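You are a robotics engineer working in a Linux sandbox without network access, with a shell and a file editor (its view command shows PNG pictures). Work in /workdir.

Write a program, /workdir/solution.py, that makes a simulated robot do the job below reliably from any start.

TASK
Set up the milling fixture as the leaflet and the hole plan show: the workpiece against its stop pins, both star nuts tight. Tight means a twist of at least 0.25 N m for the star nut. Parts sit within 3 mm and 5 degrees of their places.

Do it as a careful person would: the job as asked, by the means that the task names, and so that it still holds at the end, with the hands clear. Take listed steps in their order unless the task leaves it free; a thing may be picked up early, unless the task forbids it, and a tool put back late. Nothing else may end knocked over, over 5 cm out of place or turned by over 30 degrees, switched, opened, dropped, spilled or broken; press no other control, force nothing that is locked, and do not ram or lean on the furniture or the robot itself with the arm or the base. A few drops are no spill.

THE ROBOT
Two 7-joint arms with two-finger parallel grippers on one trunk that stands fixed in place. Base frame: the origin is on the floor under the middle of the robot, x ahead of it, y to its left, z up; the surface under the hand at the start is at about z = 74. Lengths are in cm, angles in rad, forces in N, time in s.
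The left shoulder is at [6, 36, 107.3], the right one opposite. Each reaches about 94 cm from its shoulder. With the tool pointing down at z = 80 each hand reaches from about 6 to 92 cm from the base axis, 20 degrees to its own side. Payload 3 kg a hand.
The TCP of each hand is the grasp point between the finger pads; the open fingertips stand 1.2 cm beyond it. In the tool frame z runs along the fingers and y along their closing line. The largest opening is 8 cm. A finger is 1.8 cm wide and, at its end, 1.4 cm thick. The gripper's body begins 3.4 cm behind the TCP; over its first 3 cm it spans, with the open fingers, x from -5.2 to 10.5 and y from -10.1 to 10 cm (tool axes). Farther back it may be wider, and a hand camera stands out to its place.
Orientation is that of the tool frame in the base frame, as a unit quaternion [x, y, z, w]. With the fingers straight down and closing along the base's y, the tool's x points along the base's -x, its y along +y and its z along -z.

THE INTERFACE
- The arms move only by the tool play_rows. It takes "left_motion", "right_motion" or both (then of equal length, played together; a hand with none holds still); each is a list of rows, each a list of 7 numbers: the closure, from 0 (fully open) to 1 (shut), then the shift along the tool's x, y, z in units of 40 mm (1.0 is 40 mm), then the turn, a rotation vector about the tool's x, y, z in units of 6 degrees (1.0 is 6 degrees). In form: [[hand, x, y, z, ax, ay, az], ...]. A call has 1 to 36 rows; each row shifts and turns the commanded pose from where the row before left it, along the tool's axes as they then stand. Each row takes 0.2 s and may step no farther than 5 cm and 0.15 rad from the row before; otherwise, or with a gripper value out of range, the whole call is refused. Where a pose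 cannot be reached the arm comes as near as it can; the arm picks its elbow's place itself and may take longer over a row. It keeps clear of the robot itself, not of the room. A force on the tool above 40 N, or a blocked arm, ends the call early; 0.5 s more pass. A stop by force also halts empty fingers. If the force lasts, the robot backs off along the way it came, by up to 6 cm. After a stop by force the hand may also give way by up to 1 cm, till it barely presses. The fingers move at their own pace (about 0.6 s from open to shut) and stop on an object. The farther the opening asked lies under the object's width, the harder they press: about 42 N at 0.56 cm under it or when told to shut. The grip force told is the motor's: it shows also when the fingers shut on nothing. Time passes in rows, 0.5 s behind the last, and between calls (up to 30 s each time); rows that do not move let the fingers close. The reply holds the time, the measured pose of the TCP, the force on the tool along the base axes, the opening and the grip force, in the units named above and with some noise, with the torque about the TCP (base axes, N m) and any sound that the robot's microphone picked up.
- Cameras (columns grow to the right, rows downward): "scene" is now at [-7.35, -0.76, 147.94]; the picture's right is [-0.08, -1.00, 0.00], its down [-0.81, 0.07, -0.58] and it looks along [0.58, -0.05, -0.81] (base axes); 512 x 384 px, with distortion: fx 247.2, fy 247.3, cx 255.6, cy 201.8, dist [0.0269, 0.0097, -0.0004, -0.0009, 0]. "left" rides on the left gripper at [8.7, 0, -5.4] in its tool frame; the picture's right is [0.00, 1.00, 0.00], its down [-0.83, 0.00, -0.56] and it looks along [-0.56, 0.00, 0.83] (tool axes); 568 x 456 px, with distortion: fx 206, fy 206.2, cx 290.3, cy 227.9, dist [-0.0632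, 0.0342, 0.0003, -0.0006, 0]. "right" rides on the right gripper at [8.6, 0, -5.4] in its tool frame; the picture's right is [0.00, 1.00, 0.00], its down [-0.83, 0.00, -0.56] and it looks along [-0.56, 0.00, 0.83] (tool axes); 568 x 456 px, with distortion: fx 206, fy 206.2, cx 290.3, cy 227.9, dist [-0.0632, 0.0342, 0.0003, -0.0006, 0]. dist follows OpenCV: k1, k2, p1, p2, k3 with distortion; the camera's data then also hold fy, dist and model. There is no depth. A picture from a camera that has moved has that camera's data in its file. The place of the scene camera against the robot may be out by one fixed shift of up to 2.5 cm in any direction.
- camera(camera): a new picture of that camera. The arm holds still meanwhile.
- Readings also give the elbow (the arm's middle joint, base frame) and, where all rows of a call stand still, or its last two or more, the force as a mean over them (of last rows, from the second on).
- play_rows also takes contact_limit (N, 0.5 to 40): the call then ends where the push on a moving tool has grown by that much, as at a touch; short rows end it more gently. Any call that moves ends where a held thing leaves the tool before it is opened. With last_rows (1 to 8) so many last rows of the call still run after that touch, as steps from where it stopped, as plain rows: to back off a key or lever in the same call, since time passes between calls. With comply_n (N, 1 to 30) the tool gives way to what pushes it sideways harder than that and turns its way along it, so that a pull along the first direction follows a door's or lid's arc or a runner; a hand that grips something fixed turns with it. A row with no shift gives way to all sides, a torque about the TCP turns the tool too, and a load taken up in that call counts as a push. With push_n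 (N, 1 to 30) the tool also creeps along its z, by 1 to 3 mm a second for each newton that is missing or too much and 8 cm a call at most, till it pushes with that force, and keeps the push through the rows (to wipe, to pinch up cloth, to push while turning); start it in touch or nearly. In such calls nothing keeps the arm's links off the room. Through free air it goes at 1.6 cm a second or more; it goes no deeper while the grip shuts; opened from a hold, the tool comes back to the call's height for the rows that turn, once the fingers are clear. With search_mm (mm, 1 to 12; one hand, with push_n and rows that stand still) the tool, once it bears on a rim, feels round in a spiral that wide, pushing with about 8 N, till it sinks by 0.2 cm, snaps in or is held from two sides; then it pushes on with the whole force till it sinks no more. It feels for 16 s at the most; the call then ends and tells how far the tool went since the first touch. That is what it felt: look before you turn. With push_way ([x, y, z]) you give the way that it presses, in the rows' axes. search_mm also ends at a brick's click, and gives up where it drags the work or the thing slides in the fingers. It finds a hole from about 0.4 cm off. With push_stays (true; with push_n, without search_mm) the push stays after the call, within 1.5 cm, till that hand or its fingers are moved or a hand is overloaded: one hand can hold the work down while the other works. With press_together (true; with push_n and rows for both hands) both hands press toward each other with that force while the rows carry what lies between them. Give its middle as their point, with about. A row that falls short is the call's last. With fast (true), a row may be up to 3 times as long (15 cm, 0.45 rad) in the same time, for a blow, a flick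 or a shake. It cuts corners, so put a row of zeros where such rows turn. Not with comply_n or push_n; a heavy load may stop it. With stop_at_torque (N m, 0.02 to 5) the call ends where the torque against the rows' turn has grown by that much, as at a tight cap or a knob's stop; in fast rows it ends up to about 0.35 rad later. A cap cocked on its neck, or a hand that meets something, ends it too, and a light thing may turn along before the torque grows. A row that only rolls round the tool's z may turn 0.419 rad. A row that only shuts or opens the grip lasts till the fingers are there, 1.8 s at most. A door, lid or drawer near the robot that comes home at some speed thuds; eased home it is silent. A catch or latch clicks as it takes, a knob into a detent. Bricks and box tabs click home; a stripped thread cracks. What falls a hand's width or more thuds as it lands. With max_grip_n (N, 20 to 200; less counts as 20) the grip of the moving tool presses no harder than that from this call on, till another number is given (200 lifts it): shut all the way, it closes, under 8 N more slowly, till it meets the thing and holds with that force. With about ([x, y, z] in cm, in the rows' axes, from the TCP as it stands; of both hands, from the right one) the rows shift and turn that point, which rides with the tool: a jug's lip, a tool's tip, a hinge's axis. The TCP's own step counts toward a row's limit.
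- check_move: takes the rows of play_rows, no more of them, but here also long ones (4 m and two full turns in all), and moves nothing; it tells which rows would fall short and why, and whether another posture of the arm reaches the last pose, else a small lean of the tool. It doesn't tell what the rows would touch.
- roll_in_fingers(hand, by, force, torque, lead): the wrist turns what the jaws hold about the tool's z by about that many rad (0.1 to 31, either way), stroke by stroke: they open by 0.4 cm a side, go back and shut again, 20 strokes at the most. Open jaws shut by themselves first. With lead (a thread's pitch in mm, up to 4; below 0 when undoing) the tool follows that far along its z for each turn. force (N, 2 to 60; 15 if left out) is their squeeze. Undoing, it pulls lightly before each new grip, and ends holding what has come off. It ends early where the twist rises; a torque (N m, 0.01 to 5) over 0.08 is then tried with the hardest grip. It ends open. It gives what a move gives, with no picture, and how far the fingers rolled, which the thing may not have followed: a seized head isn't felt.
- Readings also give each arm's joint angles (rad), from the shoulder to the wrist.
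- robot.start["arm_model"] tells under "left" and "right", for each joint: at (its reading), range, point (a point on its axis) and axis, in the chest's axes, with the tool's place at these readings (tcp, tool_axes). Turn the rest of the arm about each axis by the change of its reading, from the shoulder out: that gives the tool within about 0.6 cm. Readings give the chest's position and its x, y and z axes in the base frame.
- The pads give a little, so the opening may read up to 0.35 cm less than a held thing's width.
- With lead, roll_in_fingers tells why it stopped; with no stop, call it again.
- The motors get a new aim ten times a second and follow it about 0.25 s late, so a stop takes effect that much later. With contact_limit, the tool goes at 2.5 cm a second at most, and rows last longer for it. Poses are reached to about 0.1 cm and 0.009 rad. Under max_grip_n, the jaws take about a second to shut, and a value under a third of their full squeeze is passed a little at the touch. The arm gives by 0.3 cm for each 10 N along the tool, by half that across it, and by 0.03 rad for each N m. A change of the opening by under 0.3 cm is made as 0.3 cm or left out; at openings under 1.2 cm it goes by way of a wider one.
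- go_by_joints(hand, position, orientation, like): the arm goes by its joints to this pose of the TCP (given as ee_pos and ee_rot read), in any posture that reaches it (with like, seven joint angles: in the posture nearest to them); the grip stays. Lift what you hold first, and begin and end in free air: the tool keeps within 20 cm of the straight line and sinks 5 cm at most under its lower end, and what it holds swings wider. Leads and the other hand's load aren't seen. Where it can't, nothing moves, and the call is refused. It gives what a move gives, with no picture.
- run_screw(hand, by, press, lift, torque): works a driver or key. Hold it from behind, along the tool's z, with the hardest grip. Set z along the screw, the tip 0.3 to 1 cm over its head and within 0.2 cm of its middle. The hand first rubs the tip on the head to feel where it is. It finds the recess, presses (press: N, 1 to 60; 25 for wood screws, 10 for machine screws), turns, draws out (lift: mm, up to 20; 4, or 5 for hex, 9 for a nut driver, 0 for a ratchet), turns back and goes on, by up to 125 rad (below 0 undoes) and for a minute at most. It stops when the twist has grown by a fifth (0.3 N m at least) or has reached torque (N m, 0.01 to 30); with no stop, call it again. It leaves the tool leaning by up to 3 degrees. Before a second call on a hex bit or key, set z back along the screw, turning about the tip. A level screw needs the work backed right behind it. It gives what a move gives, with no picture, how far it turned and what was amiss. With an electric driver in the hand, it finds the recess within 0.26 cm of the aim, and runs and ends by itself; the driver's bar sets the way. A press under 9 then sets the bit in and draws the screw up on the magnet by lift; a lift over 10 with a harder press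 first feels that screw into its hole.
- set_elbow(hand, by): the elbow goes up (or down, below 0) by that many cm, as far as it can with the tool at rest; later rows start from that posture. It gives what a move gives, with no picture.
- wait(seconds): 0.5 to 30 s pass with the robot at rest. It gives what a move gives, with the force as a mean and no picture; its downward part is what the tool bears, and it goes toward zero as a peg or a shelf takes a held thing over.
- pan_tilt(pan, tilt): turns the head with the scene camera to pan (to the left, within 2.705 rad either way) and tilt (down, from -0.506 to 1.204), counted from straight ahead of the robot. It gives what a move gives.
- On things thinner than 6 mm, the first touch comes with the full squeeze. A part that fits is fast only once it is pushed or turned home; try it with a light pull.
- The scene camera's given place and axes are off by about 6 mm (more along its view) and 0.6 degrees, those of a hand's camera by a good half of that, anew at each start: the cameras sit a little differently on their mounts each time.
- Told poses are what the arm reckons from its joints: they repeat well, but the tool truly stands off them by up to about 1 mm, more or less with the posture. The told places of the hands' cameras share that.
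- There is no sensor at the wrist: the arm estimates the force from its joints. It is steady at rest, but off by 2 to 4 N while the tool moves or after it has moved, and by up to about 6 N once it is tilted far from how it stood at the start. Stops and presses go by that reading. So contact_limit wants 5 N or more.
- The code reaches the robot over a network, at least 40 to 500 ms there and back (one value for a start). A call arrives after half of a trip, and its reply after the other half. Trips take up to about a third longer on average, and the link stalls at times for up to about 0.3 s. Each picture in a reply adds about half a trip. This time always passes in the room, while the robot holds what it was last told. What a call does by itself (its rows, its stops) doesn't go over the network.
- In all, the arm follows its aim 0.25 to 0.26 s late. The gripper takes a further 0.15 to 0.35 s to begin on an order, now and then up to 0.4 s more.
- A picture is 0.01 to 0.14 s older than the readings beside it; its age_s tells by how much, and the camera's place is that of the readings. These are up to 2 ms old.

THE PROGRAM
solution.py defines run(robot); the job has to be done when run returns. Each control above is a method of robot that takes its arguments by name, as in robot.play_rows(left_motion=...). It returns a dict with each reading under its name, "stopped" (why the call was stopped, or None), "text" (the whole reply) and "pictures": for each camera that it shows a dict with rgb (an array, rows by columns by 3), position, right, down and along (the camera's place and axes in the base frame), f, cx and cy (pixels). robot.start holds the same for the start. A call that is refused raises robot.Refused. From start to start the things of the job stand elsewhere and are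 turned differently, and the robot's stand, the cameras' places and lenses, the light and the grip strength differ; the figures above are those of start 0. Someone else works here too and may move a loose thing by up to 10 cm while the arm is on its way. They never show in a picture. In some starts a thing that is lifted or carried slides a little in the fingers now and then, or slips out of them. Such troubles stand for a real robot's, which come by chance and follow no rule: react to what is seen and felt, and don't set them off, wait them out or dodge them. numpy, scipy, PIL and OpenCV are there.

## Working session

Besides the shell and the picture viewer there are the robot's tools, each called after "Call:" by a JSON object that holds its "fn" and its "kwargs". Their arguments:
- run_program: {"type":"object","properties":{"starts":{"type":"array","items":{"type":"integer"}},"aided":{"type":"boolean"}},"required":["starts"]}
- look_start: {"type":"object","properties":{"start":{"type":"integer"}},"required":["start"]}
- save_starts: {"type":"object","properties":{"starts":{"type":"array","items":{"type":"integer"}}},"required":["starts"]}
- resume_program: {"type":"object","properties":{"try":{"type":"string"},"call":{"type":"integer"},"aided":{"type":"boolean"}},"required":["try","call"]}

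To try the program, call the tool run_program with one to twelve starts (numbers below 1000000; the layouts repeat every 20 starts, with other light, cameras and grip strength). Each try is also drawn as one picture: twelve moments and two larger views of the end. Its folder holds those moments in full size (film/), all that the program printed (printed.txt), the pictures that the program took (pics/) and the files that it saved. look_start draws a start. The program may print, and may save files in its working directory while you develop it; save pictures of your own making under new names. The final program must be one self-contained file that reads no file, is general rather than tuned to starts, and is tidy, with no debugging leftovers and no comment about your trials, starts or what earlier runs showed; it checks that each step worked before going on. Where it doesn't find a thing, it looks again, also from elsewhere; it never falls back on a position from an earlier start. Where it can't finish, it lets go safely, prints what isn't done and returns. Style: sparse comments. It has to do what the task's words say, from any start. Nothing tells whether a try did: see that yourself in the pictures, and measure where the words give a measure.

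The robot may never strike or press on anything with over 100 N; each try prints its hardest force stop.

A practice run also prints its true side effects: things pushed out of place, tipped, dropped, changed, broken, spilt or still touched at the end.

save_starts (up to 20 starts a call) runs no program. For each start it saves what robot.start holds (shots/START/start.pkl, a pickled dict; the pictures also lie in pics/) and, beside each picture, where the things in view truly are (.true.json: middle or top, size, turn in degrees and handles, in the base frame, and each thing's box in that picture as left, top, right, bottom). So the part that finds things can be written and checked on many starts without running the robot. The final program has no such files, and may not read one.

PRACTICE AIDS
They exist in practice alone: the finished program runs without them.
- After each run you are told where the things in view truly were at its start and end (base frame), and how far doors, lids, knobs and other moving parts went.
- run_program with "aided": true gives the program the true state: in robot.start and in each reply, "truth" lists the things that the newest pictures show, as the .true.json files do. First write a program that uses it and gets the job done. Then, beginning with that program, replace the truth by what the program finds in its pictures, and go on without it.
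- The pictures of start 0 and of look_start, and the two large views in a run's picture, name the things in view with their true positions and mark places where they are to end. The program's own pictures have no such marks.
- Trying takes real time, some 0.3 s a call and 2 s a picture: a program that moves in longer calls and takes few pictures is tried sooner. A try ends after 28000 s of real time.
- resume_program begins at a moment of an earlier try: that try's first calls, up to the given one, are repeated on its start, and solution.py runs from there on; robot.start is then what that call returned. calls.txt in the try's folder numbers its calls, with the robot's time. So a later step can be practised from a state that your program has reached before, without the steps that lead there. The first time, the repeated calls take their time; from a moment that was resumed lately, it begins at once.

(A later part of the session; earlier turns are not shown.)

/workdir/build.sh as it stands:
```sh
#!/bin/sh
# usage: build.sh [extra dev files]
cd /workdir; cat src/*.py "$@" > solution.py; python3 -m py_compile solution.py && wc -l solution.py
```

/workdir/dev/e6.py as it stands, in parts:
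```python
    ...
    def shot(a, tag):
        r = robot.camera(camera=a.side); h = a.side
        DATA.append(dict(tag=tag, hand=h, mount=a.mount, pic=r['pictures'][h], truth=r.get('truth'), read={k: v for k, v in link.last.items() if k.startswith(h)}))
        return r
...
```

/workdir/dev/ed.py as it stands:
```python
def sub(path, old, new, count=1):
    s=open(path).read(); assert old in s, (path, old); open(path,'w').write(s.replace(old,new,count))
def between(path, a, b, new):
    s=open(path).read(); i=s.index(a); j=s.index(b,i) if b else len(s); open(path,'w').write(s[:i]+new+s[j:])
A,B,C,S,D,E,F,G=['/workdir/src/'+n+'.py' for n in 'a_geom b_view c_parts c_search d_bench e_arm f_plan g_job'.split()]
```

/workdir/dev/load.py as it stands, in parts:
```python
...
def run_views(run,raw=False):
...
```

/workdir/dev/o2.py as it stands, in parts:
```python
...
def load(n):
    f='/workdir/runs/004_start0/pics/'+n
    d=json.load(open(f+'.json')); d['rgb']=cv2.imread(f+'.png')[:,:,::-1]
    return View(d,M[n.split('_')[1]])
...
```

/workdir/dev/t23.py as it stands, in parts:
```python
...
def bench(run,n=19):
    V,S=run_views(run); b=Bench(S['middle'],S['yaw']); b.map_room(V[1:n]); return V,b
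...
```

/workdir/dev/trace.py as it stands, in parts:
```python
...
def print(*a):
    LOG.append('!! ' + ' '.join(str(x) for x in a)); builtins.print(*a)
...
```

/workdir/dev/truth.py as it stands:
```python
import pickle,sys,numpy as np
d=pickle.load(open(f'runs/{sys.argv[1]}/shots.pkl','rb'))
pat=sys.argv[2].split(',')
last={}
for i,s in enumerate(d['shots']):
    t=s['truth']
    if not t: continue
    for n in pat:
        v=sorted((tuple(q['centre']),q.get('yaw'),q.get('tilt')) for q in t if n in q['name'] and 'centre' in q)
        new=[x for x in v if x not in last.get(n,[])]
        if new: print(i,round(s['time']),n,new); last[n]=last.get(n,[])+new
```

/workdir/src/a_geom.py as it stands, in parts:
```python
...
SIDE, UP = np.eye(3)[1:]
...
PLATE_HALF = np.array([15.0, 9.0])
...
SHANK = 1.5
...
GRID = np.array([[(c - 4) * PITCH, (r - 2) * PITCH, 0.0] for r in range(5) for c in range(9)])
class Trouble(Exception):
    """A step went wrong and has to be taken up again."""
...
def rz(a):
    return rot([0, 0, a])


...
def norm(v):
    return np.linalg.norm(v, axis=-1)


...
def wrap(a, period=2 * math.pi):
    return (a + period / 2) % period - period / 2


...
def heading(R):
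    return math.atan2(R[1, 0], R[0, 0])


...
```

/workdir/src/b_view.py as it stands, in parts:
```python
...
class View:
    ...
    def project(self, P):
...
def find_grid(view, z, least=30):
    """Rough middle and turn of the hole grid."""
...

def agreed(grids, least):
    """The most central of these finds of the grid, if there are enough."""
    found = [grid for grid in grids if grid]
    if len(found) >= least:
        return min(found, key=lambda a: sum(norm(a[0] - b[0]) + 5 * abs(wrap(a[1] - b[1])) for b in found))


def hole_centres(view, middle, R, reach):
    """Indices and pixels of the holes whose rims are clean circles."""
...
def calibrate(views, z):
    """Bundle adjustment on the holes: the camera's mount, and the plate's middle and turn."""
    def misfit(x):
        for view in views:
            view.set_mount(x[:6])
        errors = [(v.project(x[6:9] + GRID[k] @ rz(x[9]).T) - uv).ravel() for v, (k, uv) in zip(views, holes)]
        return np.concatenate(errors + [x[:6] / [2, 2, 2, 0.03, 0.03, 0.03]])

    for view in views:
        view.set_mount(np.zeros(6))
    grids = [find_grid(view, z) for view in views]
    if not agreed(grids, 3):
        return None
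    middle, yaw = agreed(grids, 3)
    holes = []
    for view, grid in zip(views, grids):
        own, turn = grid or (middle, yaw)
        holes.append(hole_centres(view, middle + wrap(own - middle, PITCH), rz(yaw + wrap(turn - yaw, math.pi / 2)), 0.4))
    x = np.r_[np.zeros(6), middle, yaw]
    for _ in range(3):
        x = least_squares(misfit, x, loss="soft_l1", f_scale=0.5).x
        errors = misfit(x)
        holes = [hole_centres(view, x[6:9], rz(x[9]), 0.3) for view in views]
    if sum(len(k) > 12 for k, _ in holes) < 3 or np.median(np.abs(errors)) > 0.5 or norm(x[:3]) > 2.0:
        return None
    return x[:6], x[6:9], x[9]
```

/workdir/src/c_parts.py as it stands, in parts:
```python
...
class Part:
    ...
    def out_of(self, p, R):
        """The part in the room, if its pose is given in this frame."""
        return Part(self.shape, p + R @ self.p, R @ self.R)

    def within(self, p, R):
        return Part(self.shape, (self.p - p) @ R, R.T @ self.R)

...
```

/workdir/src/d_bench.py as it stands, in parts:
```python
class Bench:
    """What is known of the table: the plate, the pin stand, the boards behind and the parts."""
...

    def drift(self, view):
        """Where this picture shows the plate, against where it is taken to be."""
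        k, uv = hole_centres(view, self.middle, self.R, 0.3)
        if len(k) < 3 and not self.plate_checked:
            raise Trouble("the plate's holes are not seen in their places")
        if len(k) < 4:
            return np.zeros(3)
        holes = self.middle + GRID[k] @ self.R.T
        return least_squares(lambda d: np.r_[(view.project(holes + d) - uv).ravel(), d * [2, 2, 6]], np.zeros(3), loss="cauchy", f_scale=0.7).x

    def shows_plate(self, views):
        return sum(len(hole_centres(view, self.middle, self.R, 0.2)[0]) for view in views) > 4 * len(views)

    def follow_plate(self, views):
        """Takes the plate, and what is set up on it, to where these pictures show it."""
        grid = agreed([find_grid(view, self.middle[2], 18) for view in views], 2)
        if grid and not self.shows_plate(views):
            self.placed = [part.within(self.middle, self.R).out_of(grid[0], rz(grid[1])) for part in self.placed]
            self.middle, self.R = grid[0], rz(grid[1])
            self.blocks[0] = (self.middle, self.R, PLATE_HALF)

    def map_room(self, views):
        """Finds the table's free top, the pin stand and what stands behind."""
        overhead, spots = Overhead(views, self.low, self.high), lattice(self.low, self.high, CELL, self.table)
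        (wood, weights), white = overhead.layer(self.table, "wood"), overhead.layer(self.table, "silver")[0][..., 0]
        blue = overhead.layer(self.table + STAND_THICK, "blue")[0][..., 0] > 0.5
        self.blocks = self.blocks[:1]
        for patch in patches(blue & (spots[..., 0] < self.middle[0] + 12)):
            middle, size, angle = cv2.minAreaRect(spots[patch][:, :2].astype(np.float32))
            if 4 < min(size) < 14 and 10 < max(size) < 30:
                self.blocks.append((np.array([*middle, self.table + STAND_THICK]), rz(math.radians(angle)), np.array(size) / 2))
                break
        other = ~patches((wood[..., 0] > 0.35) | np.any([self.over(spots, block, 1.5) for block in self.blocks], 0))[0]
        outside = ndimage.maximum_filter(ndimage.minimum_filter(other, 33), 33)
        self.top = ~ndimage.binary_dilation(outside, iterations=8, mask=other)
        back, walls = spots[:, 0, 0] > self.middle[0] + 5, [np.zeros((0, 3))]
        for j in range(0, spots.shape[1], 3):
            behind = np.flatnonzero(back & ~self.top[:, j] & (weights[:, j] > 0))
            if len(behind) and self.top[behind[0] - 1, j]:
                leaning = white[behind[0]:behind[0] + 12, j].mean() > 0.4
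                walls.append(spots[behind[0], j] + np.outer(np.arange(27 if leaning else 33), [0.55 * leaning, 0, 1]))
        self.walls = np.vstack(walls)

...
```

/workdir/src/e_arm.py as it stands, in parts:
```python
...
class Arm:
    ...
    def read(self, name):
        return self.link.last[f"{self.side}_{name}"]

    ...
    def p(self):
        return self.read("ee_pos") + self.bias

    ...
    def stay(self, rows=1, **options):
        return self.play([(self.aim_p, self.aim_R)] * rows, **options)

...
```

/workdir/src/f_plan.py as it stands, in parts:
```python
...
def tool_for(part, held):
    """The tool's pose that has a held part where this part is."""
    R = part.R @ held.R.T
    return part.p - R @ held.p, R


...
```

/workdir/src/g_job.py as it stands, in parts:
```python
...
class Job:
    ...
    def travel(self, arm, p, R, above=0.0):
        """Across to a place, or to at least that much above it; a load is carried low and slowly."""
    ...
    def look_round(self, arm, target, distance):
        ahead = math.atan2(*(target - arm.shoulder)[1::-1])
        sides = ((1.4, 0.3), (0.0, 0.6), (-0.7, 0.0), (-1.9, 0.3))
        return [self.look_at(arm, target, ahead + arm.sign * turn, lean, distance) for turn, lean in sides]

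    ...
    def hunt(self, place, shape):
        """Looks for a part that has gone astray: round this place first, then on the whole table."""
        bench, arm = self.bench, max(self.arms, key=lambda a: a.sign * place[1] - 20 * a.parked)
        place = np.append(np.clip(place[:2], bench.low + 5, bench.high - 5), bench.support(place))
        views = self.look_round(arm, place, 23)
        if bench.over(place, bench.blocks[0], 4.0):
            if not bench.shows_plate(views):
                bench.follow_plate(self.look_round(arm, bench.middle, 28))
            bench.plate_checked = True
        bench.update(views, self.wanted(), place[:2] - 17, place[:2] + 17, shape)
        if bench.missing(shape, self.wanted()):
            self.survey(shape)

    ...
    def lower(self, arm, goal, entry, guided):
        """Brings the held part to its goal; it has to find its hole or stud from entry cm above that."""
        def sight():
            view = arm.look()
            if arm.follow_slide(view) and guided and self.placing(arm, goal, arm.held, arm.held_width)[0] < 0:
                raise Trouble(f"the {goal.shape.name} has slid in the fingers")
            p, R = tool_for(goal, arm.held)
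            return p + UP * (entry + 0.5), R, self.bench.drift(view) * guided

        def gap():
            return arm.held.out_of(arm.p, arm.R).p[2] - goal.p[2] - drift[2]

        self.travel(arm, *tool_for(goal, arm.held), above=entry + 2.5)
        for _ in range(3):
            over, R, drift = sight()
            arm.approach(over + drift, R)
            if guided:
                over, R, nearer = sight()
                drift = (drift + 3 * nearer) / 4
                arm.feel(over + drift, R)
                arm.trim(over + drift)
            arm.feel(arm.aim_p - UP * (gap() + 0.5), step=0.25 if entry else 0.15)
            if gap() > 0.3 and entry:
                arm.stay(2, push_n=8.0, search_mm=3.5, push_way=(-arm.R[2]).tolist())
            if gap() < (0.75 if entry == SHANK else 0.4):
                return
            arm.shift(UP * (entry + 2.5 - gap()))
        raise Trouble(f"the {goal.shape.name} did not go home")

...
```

```bash
cd /workdir && cp -r src /tmp/src_018 && python3 - <<'E'
exec(open('dev/ed.py').read())
between(D,'    def drift(self, view):','    def map_room(self','''    def drift(self, view):
        """Where this picture shows the plate, against where it is taken to be."""
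        k, uv = hole_centres(view, self.middle, self.R, 0.3)
        holes, shift = self.middle + GRID[k] @ self.R.T, np.zeros(3)
        if len(k) > 3:
            shift = least_squares(lambda d: np.r_[(view.project(holes + d) - uv).ravel(), d * [2, 2, 6]], shift, loss="cauchy", f_scale=0.7).x
        if (len(k) < 3 or norm(shift) > 0.22) and not self.plate_checked:
            raise Trouble("the plate's holes are not seen in their places")
        return shift

    def follow_plate(self, views):
        """Takes the plate, and what is set up on it, to where these pictures show it."""
        def holes(x):
            return [hole_centres(view, np.r_[x[:2], z], rz(x[2]), 0.3) for view in views]

        def count(x):
            return sum(len(k) for k, _ in holes(x))

        def misfit(x, found):
            return np.concatenate([(view.project(np.r_[x[:2], z] + GRID[k] @ rz(x[2]).T) - uv).ravel() for view, (k, uv) in zip(views, found)])

        z, old = self.middle[2], np.r_[self.middle[:2], heading(self.R)]
        grids = filter(None, (find_grid(view, z, 18) for view in views))
        x = max([old] + [np.r_[middle[:2], old[2] + wrap(yaw - old[2], math.pi)] for middle, yaw in grids], key=count)
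        for _ in range(2 * (count(x) > 12)):
            x = least_squares(misfit, x, args=(holes(x),), loss="cauchy", f_scale=0.7).x
        if norm((x - old) * [1, 1, 12]) > 0.13:
            middle, R = np.r_[x[:2], z], rz(x[2])
            self.placed = [part.within(self.middle, self.R).out_of(middle, R) for part in self.placed]
            self.middle, self.R, self.blocks[0] = middle, R, (middle, R, PLATE_HALF)
        self.plate_checked = True

''')
sub(G,'''            if not bench.shows_plate(views):
                bench.follow_plate(self.look_round(arm, bench.middle, 28))
            bench.plate_checked = True
''','''            views += self.look_round(arm, bench.middle, 28)
            bench.follow_plate(views)
''')
sub(G,'''            return p + UP * (entry + 0.5), R, self.bench.drift(view) * guided
''','''            return p + UP * (entry + 0.5), R, self.bench.drift(view) if guided else np.zeros(3)
''')
sub(G,'''            if gap() > 0.3 and entry:
                arm.stay(2, push_n=8.0, search_mm=3.5, push_way=(-arm.R[2]).tolist())
            if gap() < (0.75 if entry == SHANK else 0.4):
                return
''','''            if entry and gap() > 0.3:
                arm.stay(10, push_n=8.0, push_way=(-arm.R[2]).tolist())
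            if entry and gap() > home:
                arm.stay(2, push_n=8.0, search_mm=3.5, push_way=(-arm.R[2]).tolist())
            if gap() < home:
                return
''')
sub(G,'''        self.travel(arm, *tool_for(goal, arm.held), above=entry + 2.5)
''','''        home = 0.75 if entry == SHANK else 0.4
        self.travel(arm, *tool_for(goal, arm.held), above=entry + 2.5)
''')
sub(B,'''def agreed(grids, least):
    """The most central of these finds of the grid, if there are enough."""
    found = [grid for grid in grids if grid]
    if len(found) >= least:
        return min(found, key=lambda a: sum(norm(a[0] - b[0]) + 5 * abs(wrap(a[1] - b[1])) for b in found))


''','')
sub(B,'''    if not agreed(grids, 3):
        return None
    middle, yaw = agreed(grids, 3)
''','''    found = list(filter(None, grids))
    if len(found) < 3:
        return None
    middle, yaw = min(found, key=lambda a: sum(norm(a[0] - b[0]) + 5 * abs(wrap(a[1] - b[1])) for b in found))
''')
E
cat > dev/t27.py <<'E'
exec(open('/workdir/dev/load.py').read())
for run in sys.argv[1:]:
    V,S=run_views(run)
    b=None
    for u in S['updates'][1:]:
        if len(u['views'])>8: continue
        b=Bench(u['middle'],heading(u['R'])); vs=[V[i] for i in u['views']]
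        if norm(vs[2].p[:2]-b.middle[:2])>25: continue
        m0,y0=b.middle,heading(b.R); t=time.time()
        b.follow_plate(vs)
        print(run,u['views'][0],round(vs[0].shot['time']),m0,b.middle-m0,round(math.degrees(heading(b.R)-y0),2),[len(hole_centres(v,b.middle,b.R,0.3)[0]) for v in vs],'%.1fs'%(time.time()-t))
E
python3 dev/t27.py 018_start78 018_start91 018_start73 018_start76 018_start75
```

```text
018_start78 44 298 [60.54 -5.06 76.22] [0. 0. 0.] 0.0 [35, 33, 38, 37] 0.6s
018_start78 51 352 [60.54 -5.06 76.22] [0. 0. 0.] 0.0 [40, 34, 39, 39] 0.6s
018_start78 108 784 [60.54 -5.06 76.22] [-0.16 -0.23  0.  ] -1.09 [18, 18, 23, 22] 0.5s
018_start78 138 965 [60.61 -9.52 76.22] [0. 0. 0.] 0.0 [21, 18, 12, 17] 0.4s
018_start78 146 1034 [60.61 -9.52 76.22] [0. 0. 0.] 0.0 [6, 20, 18, 14] 0.5s
018_start78 150 1076 [60.61 -9.52 76.22] [0. 0. 0.] 0.0 [8, 20, 18, 17] 0.5s
018_start91 36 214 [ 50.53 -14.92  76.26] [-0.3  -0.57  0.  ] -1.67 [37, 40, 40, 39] 0.6s
018_start91 50 335 [ 50.53 -14.92  76.26] [-0.28 -0.55  0.  ] -1.69 [36, 39, 39, 38] 0.6s
018_start91 56 373 [ 50.53 -14.92  76.26] [-0.29 -0.56  0.  ] -1.68 [36, 40, 39, 38] 0.6s
018_start91 62 413 [ 50.53 -14.92  76.26] [-0.3  -0.56  0.  ] -1.69 [36, 39, 39, 38] 0.6s
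018_start91 67 455 [ 50.53 -14.92  76.26] [-0.3  -0.56  0.  ] -1.68 [34, 40, 39, 37] 0.6s
018_start91 71 493 [ 50.53 -14.92  76.26] [-0.31 -0.57  0.  ] -1.71 [38, 39, 39, 39] 0.6s
018_start91 86 611 [ 50.53 -14.92  76.26] [-0.31 -0.57  0.  ] -1.68 [39, 40, 33, 37] 0.6s
018_start91 104 755 [ 50.53 -14.92  76.26] [-0.3  -0.56  0.  ] -1.7 [36, 39, 39, 38] 0.6s
018_start91 110 797 [ 50.53 -14.92  76.26] [-0.3  -0.56  0.  ] -1.69 [36, 39, 39, 38] 0.6s
018_start91 116 838 [ 50.53 -14.92  76.26] [-0.3  -0.55  0.  ] -1.7 [37, 39, 39, 38] 0.6s
018_start91 122 879 [ 50.53 -14.92  76.26] [-0.3  -0.56  0.  ] -1.69 [37, 39, 39, 38] 0.6s
018_start91 126 918 [ 50.53 -14.92  76.26] [-0.3  -0.57  0.  ] -1.68 [37, 37, 39, 39] 0.6s
018_start73 24 188 [50.42  5.09 76.24] [-0.73 -6.21  0.  ] -2.13 [37, 37, 39, 38] 0.6s
018_start73 65 477 [ 48.13 -10.77  76.24] [0. 0. 0.] 0.0 [43, 42, 39, 40] 0.6s
018_start73 104 718 [ 48.13 -10.77  76.24] [0. 0. 0.] 0.0 [36, 34, 38, 36] 0.6s
018_start73 125 911 [ 48.13 -10.77  76.24] [0. 0. 0.] 0.0 [37, 37, 39, 38] 0.6s
018_start73 144 1064 [ 48.13 -10.77  76.24] [0. 0. 0.] 0.0 [25, 35, 31, 30] 0.6s
018_start73 200 1492 [ 48.13 -10.77  76.24] [0. 0. 0.] 0.0 [22, 24, 22, 25] 0.4s
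018_start73 211 1609 [ 48.13 -10.77  76.24] [0. 0. 0.] 0.0 [18, 19, 20, 22] 0.4s
018_start73 215 1651 [ 48.13 -10.77  76.24] [0. 0. 0.] 0.0 [14, 17, 22, 22] 0.5s
018_start73 222 1698 [ 48.13 -10.77  76.24] [0. 0. 0.] 0.0 [16, 19, 11, 19] 0.4s
018_start73 226 1739 [ 48.13 -10.77  76.24] [0. 0. 0.] 0.0 [13, 16, 11, 19] 0.5s
018_start73 230 1779 [ 48.13 -10.77  76.24] [0. 0. 0.] 0.0 [15, 17, 10, 18] 0.5s
018_start73 234 1824 [ 48.13 -10.77  76.24] [0. 0. 0.] 0.0 [16, 13, 16, 15] 0.5s
018_start73 238 1876 [ 48.13 -10.77  76.24] [0. 0. 0.] 0.0 [16, 19, 11, 17] 0.5s
018_start73 242 1929 [ 48.13 -10.77  76.24] [0. 0. 0.] 0.0 [15, 14, 19, 18] 0.6s
018_start73 256 2052 [ 48.13 -10.77  76.24] [0. 0. 0.] 0.0 [18, 21, 18, 19] 0.5s
018_start76 46 294 [ 55.56 -10.03  76.21] [0. 0. 0.] 0.0 [35, 38, 22, 35] 0.6s
018_start76 71 479 [ 55.56 -10.03  76.21] [0. 0. 0.] 0.0 [22, 25, 13, 23] 0.5s
018_start76 78 536 [ 55.56 -10.03  76.21] [0. 0. 0.] 0.0 [14, 15, 20, 23] 0.5s
018_start76 99 681 [ 55.56 -10.03  76.21] [0. 0. 0.] 0.0 [16, 12, 19, 14] 0.5s
018_start76 106 726 [ 55.56 -10.03  76.21] [0. 0. 0.] 0.0 [16, 14, 15, 17] 0.5s
018_start76 110 768 [ 55.56 -10.03  76.21] [0. 0. 0.] 0.0 [16, 15, 16, 14] 0.5s
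018_start76 117 815 [ 55.56 -10.03  76.21] [0. 0. 0.] 0.0 [17, 19, 10, 14] 0.4s
018_start76 124 873 [ 55.56 -10.03  76.21] [0. 0. 0.] 0.0 [22, 22, 20, 17] 0.4s
018_start76 175 1380 [ 55.56 -10.03  76.21] [0. 0. 0.] 0.0 [19, 22, 22, 25] 0.4s
018_start76 202 1522 [ 55.56 -10.03  76.21] [0. 0. 0.] 0.0 [13, 19, 19, 16] 0.4s
018_start76 215 1755 [ 55.56 -10.03  76.21] [0. 0. 0.] 0.0 [14, 18, 8, 9] 0.3s
018_start75 28 141 [55.63  0.05 76.2 ] [0. 0. 0.] 0.0 [36, 28, 40, 40] 0.5s
018_start75 81 477 [55.63  0.05 76.2 ] [0. 0. 0.] 0.0 [35, 34, 28, 38] 0.6s
018_start75 108 601 [55.63  0.05 76.2 ] [0. 0. 0.] 0.0 [31, 27, 37, 34] 0.5s
018_start75 139 782 [55.63  0.05 76.2 ] [0. 0. 0.] 0.0 [37, 32, 36, 37] 0.6s
018_start75 166 904 [55.63  0.05 76.2 ] [0. 0. 0.] 0.0 [30, 16, 28, 24] 0.6s
018_start75 209 1174 [55.63  0.05 76.2 ] [0. 0. 0.] 0.0 [25, 23, 24, 27] 0.5s
018_start75 238 1326 [55.63  0.05 76.2 ] [0. 0. 0.] 0.0 [25, 24, 25, 24] 0.4s
```

```bash
cd /workdir && W=200 ./lv 018_start73 'get_bearings' 42; grep -c . runs/018_start73/calls.txt; grep -l 'PLATE PULLED' runs/01[78]*/log.txt; grep -h -B1 'PLATE PULLED' runs/01[78]*/log.txt | cut -c1-150
```

```text
 83.7 get_bearings [50.42 5.09 76.24] ([0.17 0.11 0.14 -0.01 -0.00 0.00] [0.03 -0.05 -0.02] [4.86 0.13 -0.30]) ([-0.53 -0.55 -0.37 0.00 0.00 -0.00] [-0.03 0.05 0.02] [5.04 0.08 -0.28])
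 126.9 right {} (49.35 -6.05 81.27) (0.00 -1.00 -0.70) w 0.00 stopped in row 9 (right hand): the held thing left the tool;
!! PLATE PULLED [-1.07 -2.18 6.00]
 129.8 > install (rest pad C3 -1.50)
 129.8 > pick left <rest pad [32.04 3.95 74.05] t0 h1 s0.73 e0.85r> grip([-0.78 0.00 3.04] c0.25 u0) <rest pad [32.04 3.95 74.05] t0 h0> 3.00
 141.3 track (#19) <rest pad [32.10 3.99 74.05] t0 h0 s0.69 e0.81r>
 148.8 track (#19 #20) <rest pad [32.11 3.99 74.06] t0 h1 s0.72 e0.84r>
 151.0 shut_on R(y-0 l14) 1.71 <rest pad [-0.78 0.00 3.00] t166 h180> <rest pad [-0.80 0.04 2.99] t165 h180 s0.00 e0.74>
 151.0 > lower left <rest pad [50.41 11.09 74.74] t0 h-60> 1.50 True
 168.2 left {contact_limit:7.00} (50.40 10.83 79.35) (-0.10 0.20 0.30) w 1.71 TOUCH r4
 174.2 left {push_n:8.00 search_mm:3.50 push_way:(-0.24 -0.00 0.97)} (49.85 9.35 79.16) (-12.80 -1.40 10.60) w 0.00 stopped in row 2 (left hand): the force on the tool passed i the left tool went sinc
!! the rest pad slipped out
 176.2 > hunt [49.82 9.40 79.18] rest pad
 181.9 > swing_to [30.01 64.01 98.29]
 183.9 go_by_joints left {position:(30.04 63.96 98.27) orientation:(0.00 1.00 0.00 0.00) like:(-0.86 -0.30 0.00 2.60 0.00 0.80 -0.86)} (30.13 63.95 98.26) (0.30 -0.50 0.60) w 3.00 
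 200.2 > swing_to [30.01 64.01 98.29]
 205.3 go_by_joints left {position:(30.04 63.96 98.27) orientation:(0.00 1.00 0.00 0.00) like:(-0.86 -0.30 0.00 2.60 0.00 0.80 -0.86)} (30.06 64.01 98.31) (0.40 -0.50 0.40) w 7.98 
 210.3 update (#24 #25 #26 #27) (rest pad) 
 210.3 > survey rest pad
 289.5 update (#28 #29 #30 #31 #32 #33 #34 #35 #36 #37 #38 #39 #40 #41 #42 #43 #44 #45 #46 #47) (rest pad) 
 289.5 > pick left <rest pad [32.43 50.66 74.07] t0 h2 s0.76 e0.83r> grip([-0.78 0.00 3.04] c0.25 u0) <rest pad [32.43 50.66 74.07] t0 h120> 3.00
 328.8 track (#48) <rest pad [32.44 50.65 74.07] t0 h2 s0.65 e0.76r>
 335.6 track (#48 #49) <rest pad [32.41 50.65 74.07] t0 h2 s0.68 e0.75r>
 337.8 shut_on R(y120 l14) 1.65 <rest pad [-0.76 0.00 3.09] t166 h180> <rest pad [-0.77 0.05 3.09] t165 h180 s0.00 e0.63>
 337.8 > lower left <rest pad [50.41 11.09 74.74] t0 h-120> 1.50 True
 357.2 left {contact_limit:7.00} (50.34 10.91 79.45) (-0.30 -0.60 1.00) w 1.65 TOUCH r4
 374.8 left {push_n:8.00 search_mm:3.50 push_way:(-0.25 0.00 0.97)} (50.39 10.79 79.24) (-0.20 0.30 8.30) w 1.71 the left tool went since the first touch:[0.06, -0.12, -0.23]
 385.9 left {contact_limit:7.00} (50.38 11.01 79.24) (-1.10 0.30 0.60) w 1.71 TOUCH r5
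 392.1 left {push_n:8.00 search_mm:3.50 push_way:(-0.25 0.00 0.97)} (50.23 10.80 76.87) (-0.30 -0.60 2.20) w 1.71 stopped in row 2 (left hand): it sank and bears again, or is the left tool went since 
 392.1 lower <rest pad [50.20 10.89 73.70] t0 h-120> R(y-120 l14) q (-0.26 0.70 0.78 2.21 -1.20 0.79 -0.65)
 396.8 at_goal False <rest pad [50.26 11.19 74.73] t0 h-88 s0.62 e0.73> [-0.16 0.10 -0.01]
!! the rest pad is not seen in its place
 398.6 > hunt [50.17 10.89 82.85] rest pad
 416.5 > swing_to [30.01 64.01 98.29]
 421.4 go_by_joints left {position:(30.04 63.96 98.27) orientation:(0.00 1.00 0.00 0.00) like:(-0.86 -0.30 0.00 2.60 0.00 0.80 -0.86)} (30.10 63.92 98.25) (0.20 -0.70 -0.40) w 8.01 
 444.4 follow_plate [48.13 -10.77 76.24] -1.54
 444.4 update (#56 #57 #58 #59) (rest pad) 
 444.4 > pick right <rest pad [45.98 -8.11 76.83] t84 h-82 s0.67 e0.73> grip([-0.30 0.00 0.85] c-0.07 u1) <rest pad [45.98 -8.11 76.83] t84 h104> 1.12
 469.9 track (#64) None
!! the rest pad is not where it was
 471.8 > hunt [45.95 -8.26 85.72] rest pad
 488.0 update (#65 #66 #67 #68) (rest pad) 
1005
runs/018_start73/log.txt
runs/018_start77/log.txt
runs/018_start78/log.txt
runs/018_start81/log.txt
runs/018_start91/log.txt
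 126.9      play_rows right {} (49.35 -6.05 81.27) (0.00 -1.00 -0.70) w 0.00 stopped in row 9 (right hand): the held thing left the tool;
!! PLATE PULLED [-1.07 -2.18 6.00]
--
 450.1      go_by_joints left {position:(29.99 64.00 98.31) orientation:(0.00 1.00 0.00 0.00) like:(-0.86 -0.30 0.00 2.60 0.00 0.80 -0.86)} (30.01 63.
!! PLATE PULLED [-0.97 -2.28 5.93]
--
 718.1      play_rows right {} (60.22 -14.83 81.40) (-0.30 -1.20 -0.20) w 0.95 stopped in row 8 (right hand): the force on the tool passed 
!! PLATE PULLED [-0.42 -0.72 6.15]
--
 376.7      play_rows right {} (45.36 -24.33 81.05) (1.30 1.70 0.40) w 0.96 stopped in row 7 (right hand): the force on the tool passed 
!! PLATE PULLED [-0.30 -0.34 5.85]
--
 176.3      play_rows right {} (49.92 -24.99 81.25) (2.50 2.90 -0.20) w 0.96 stopped in row 9 (right hand): the force on the tool passed 
!! PLATE PULLED [-0.70 -1.16 6.07]
```

```bash
cd /workdir && ./build.sh dev/trace.py && python3 -c "import solution"
```

```text
1686 solution.py
```

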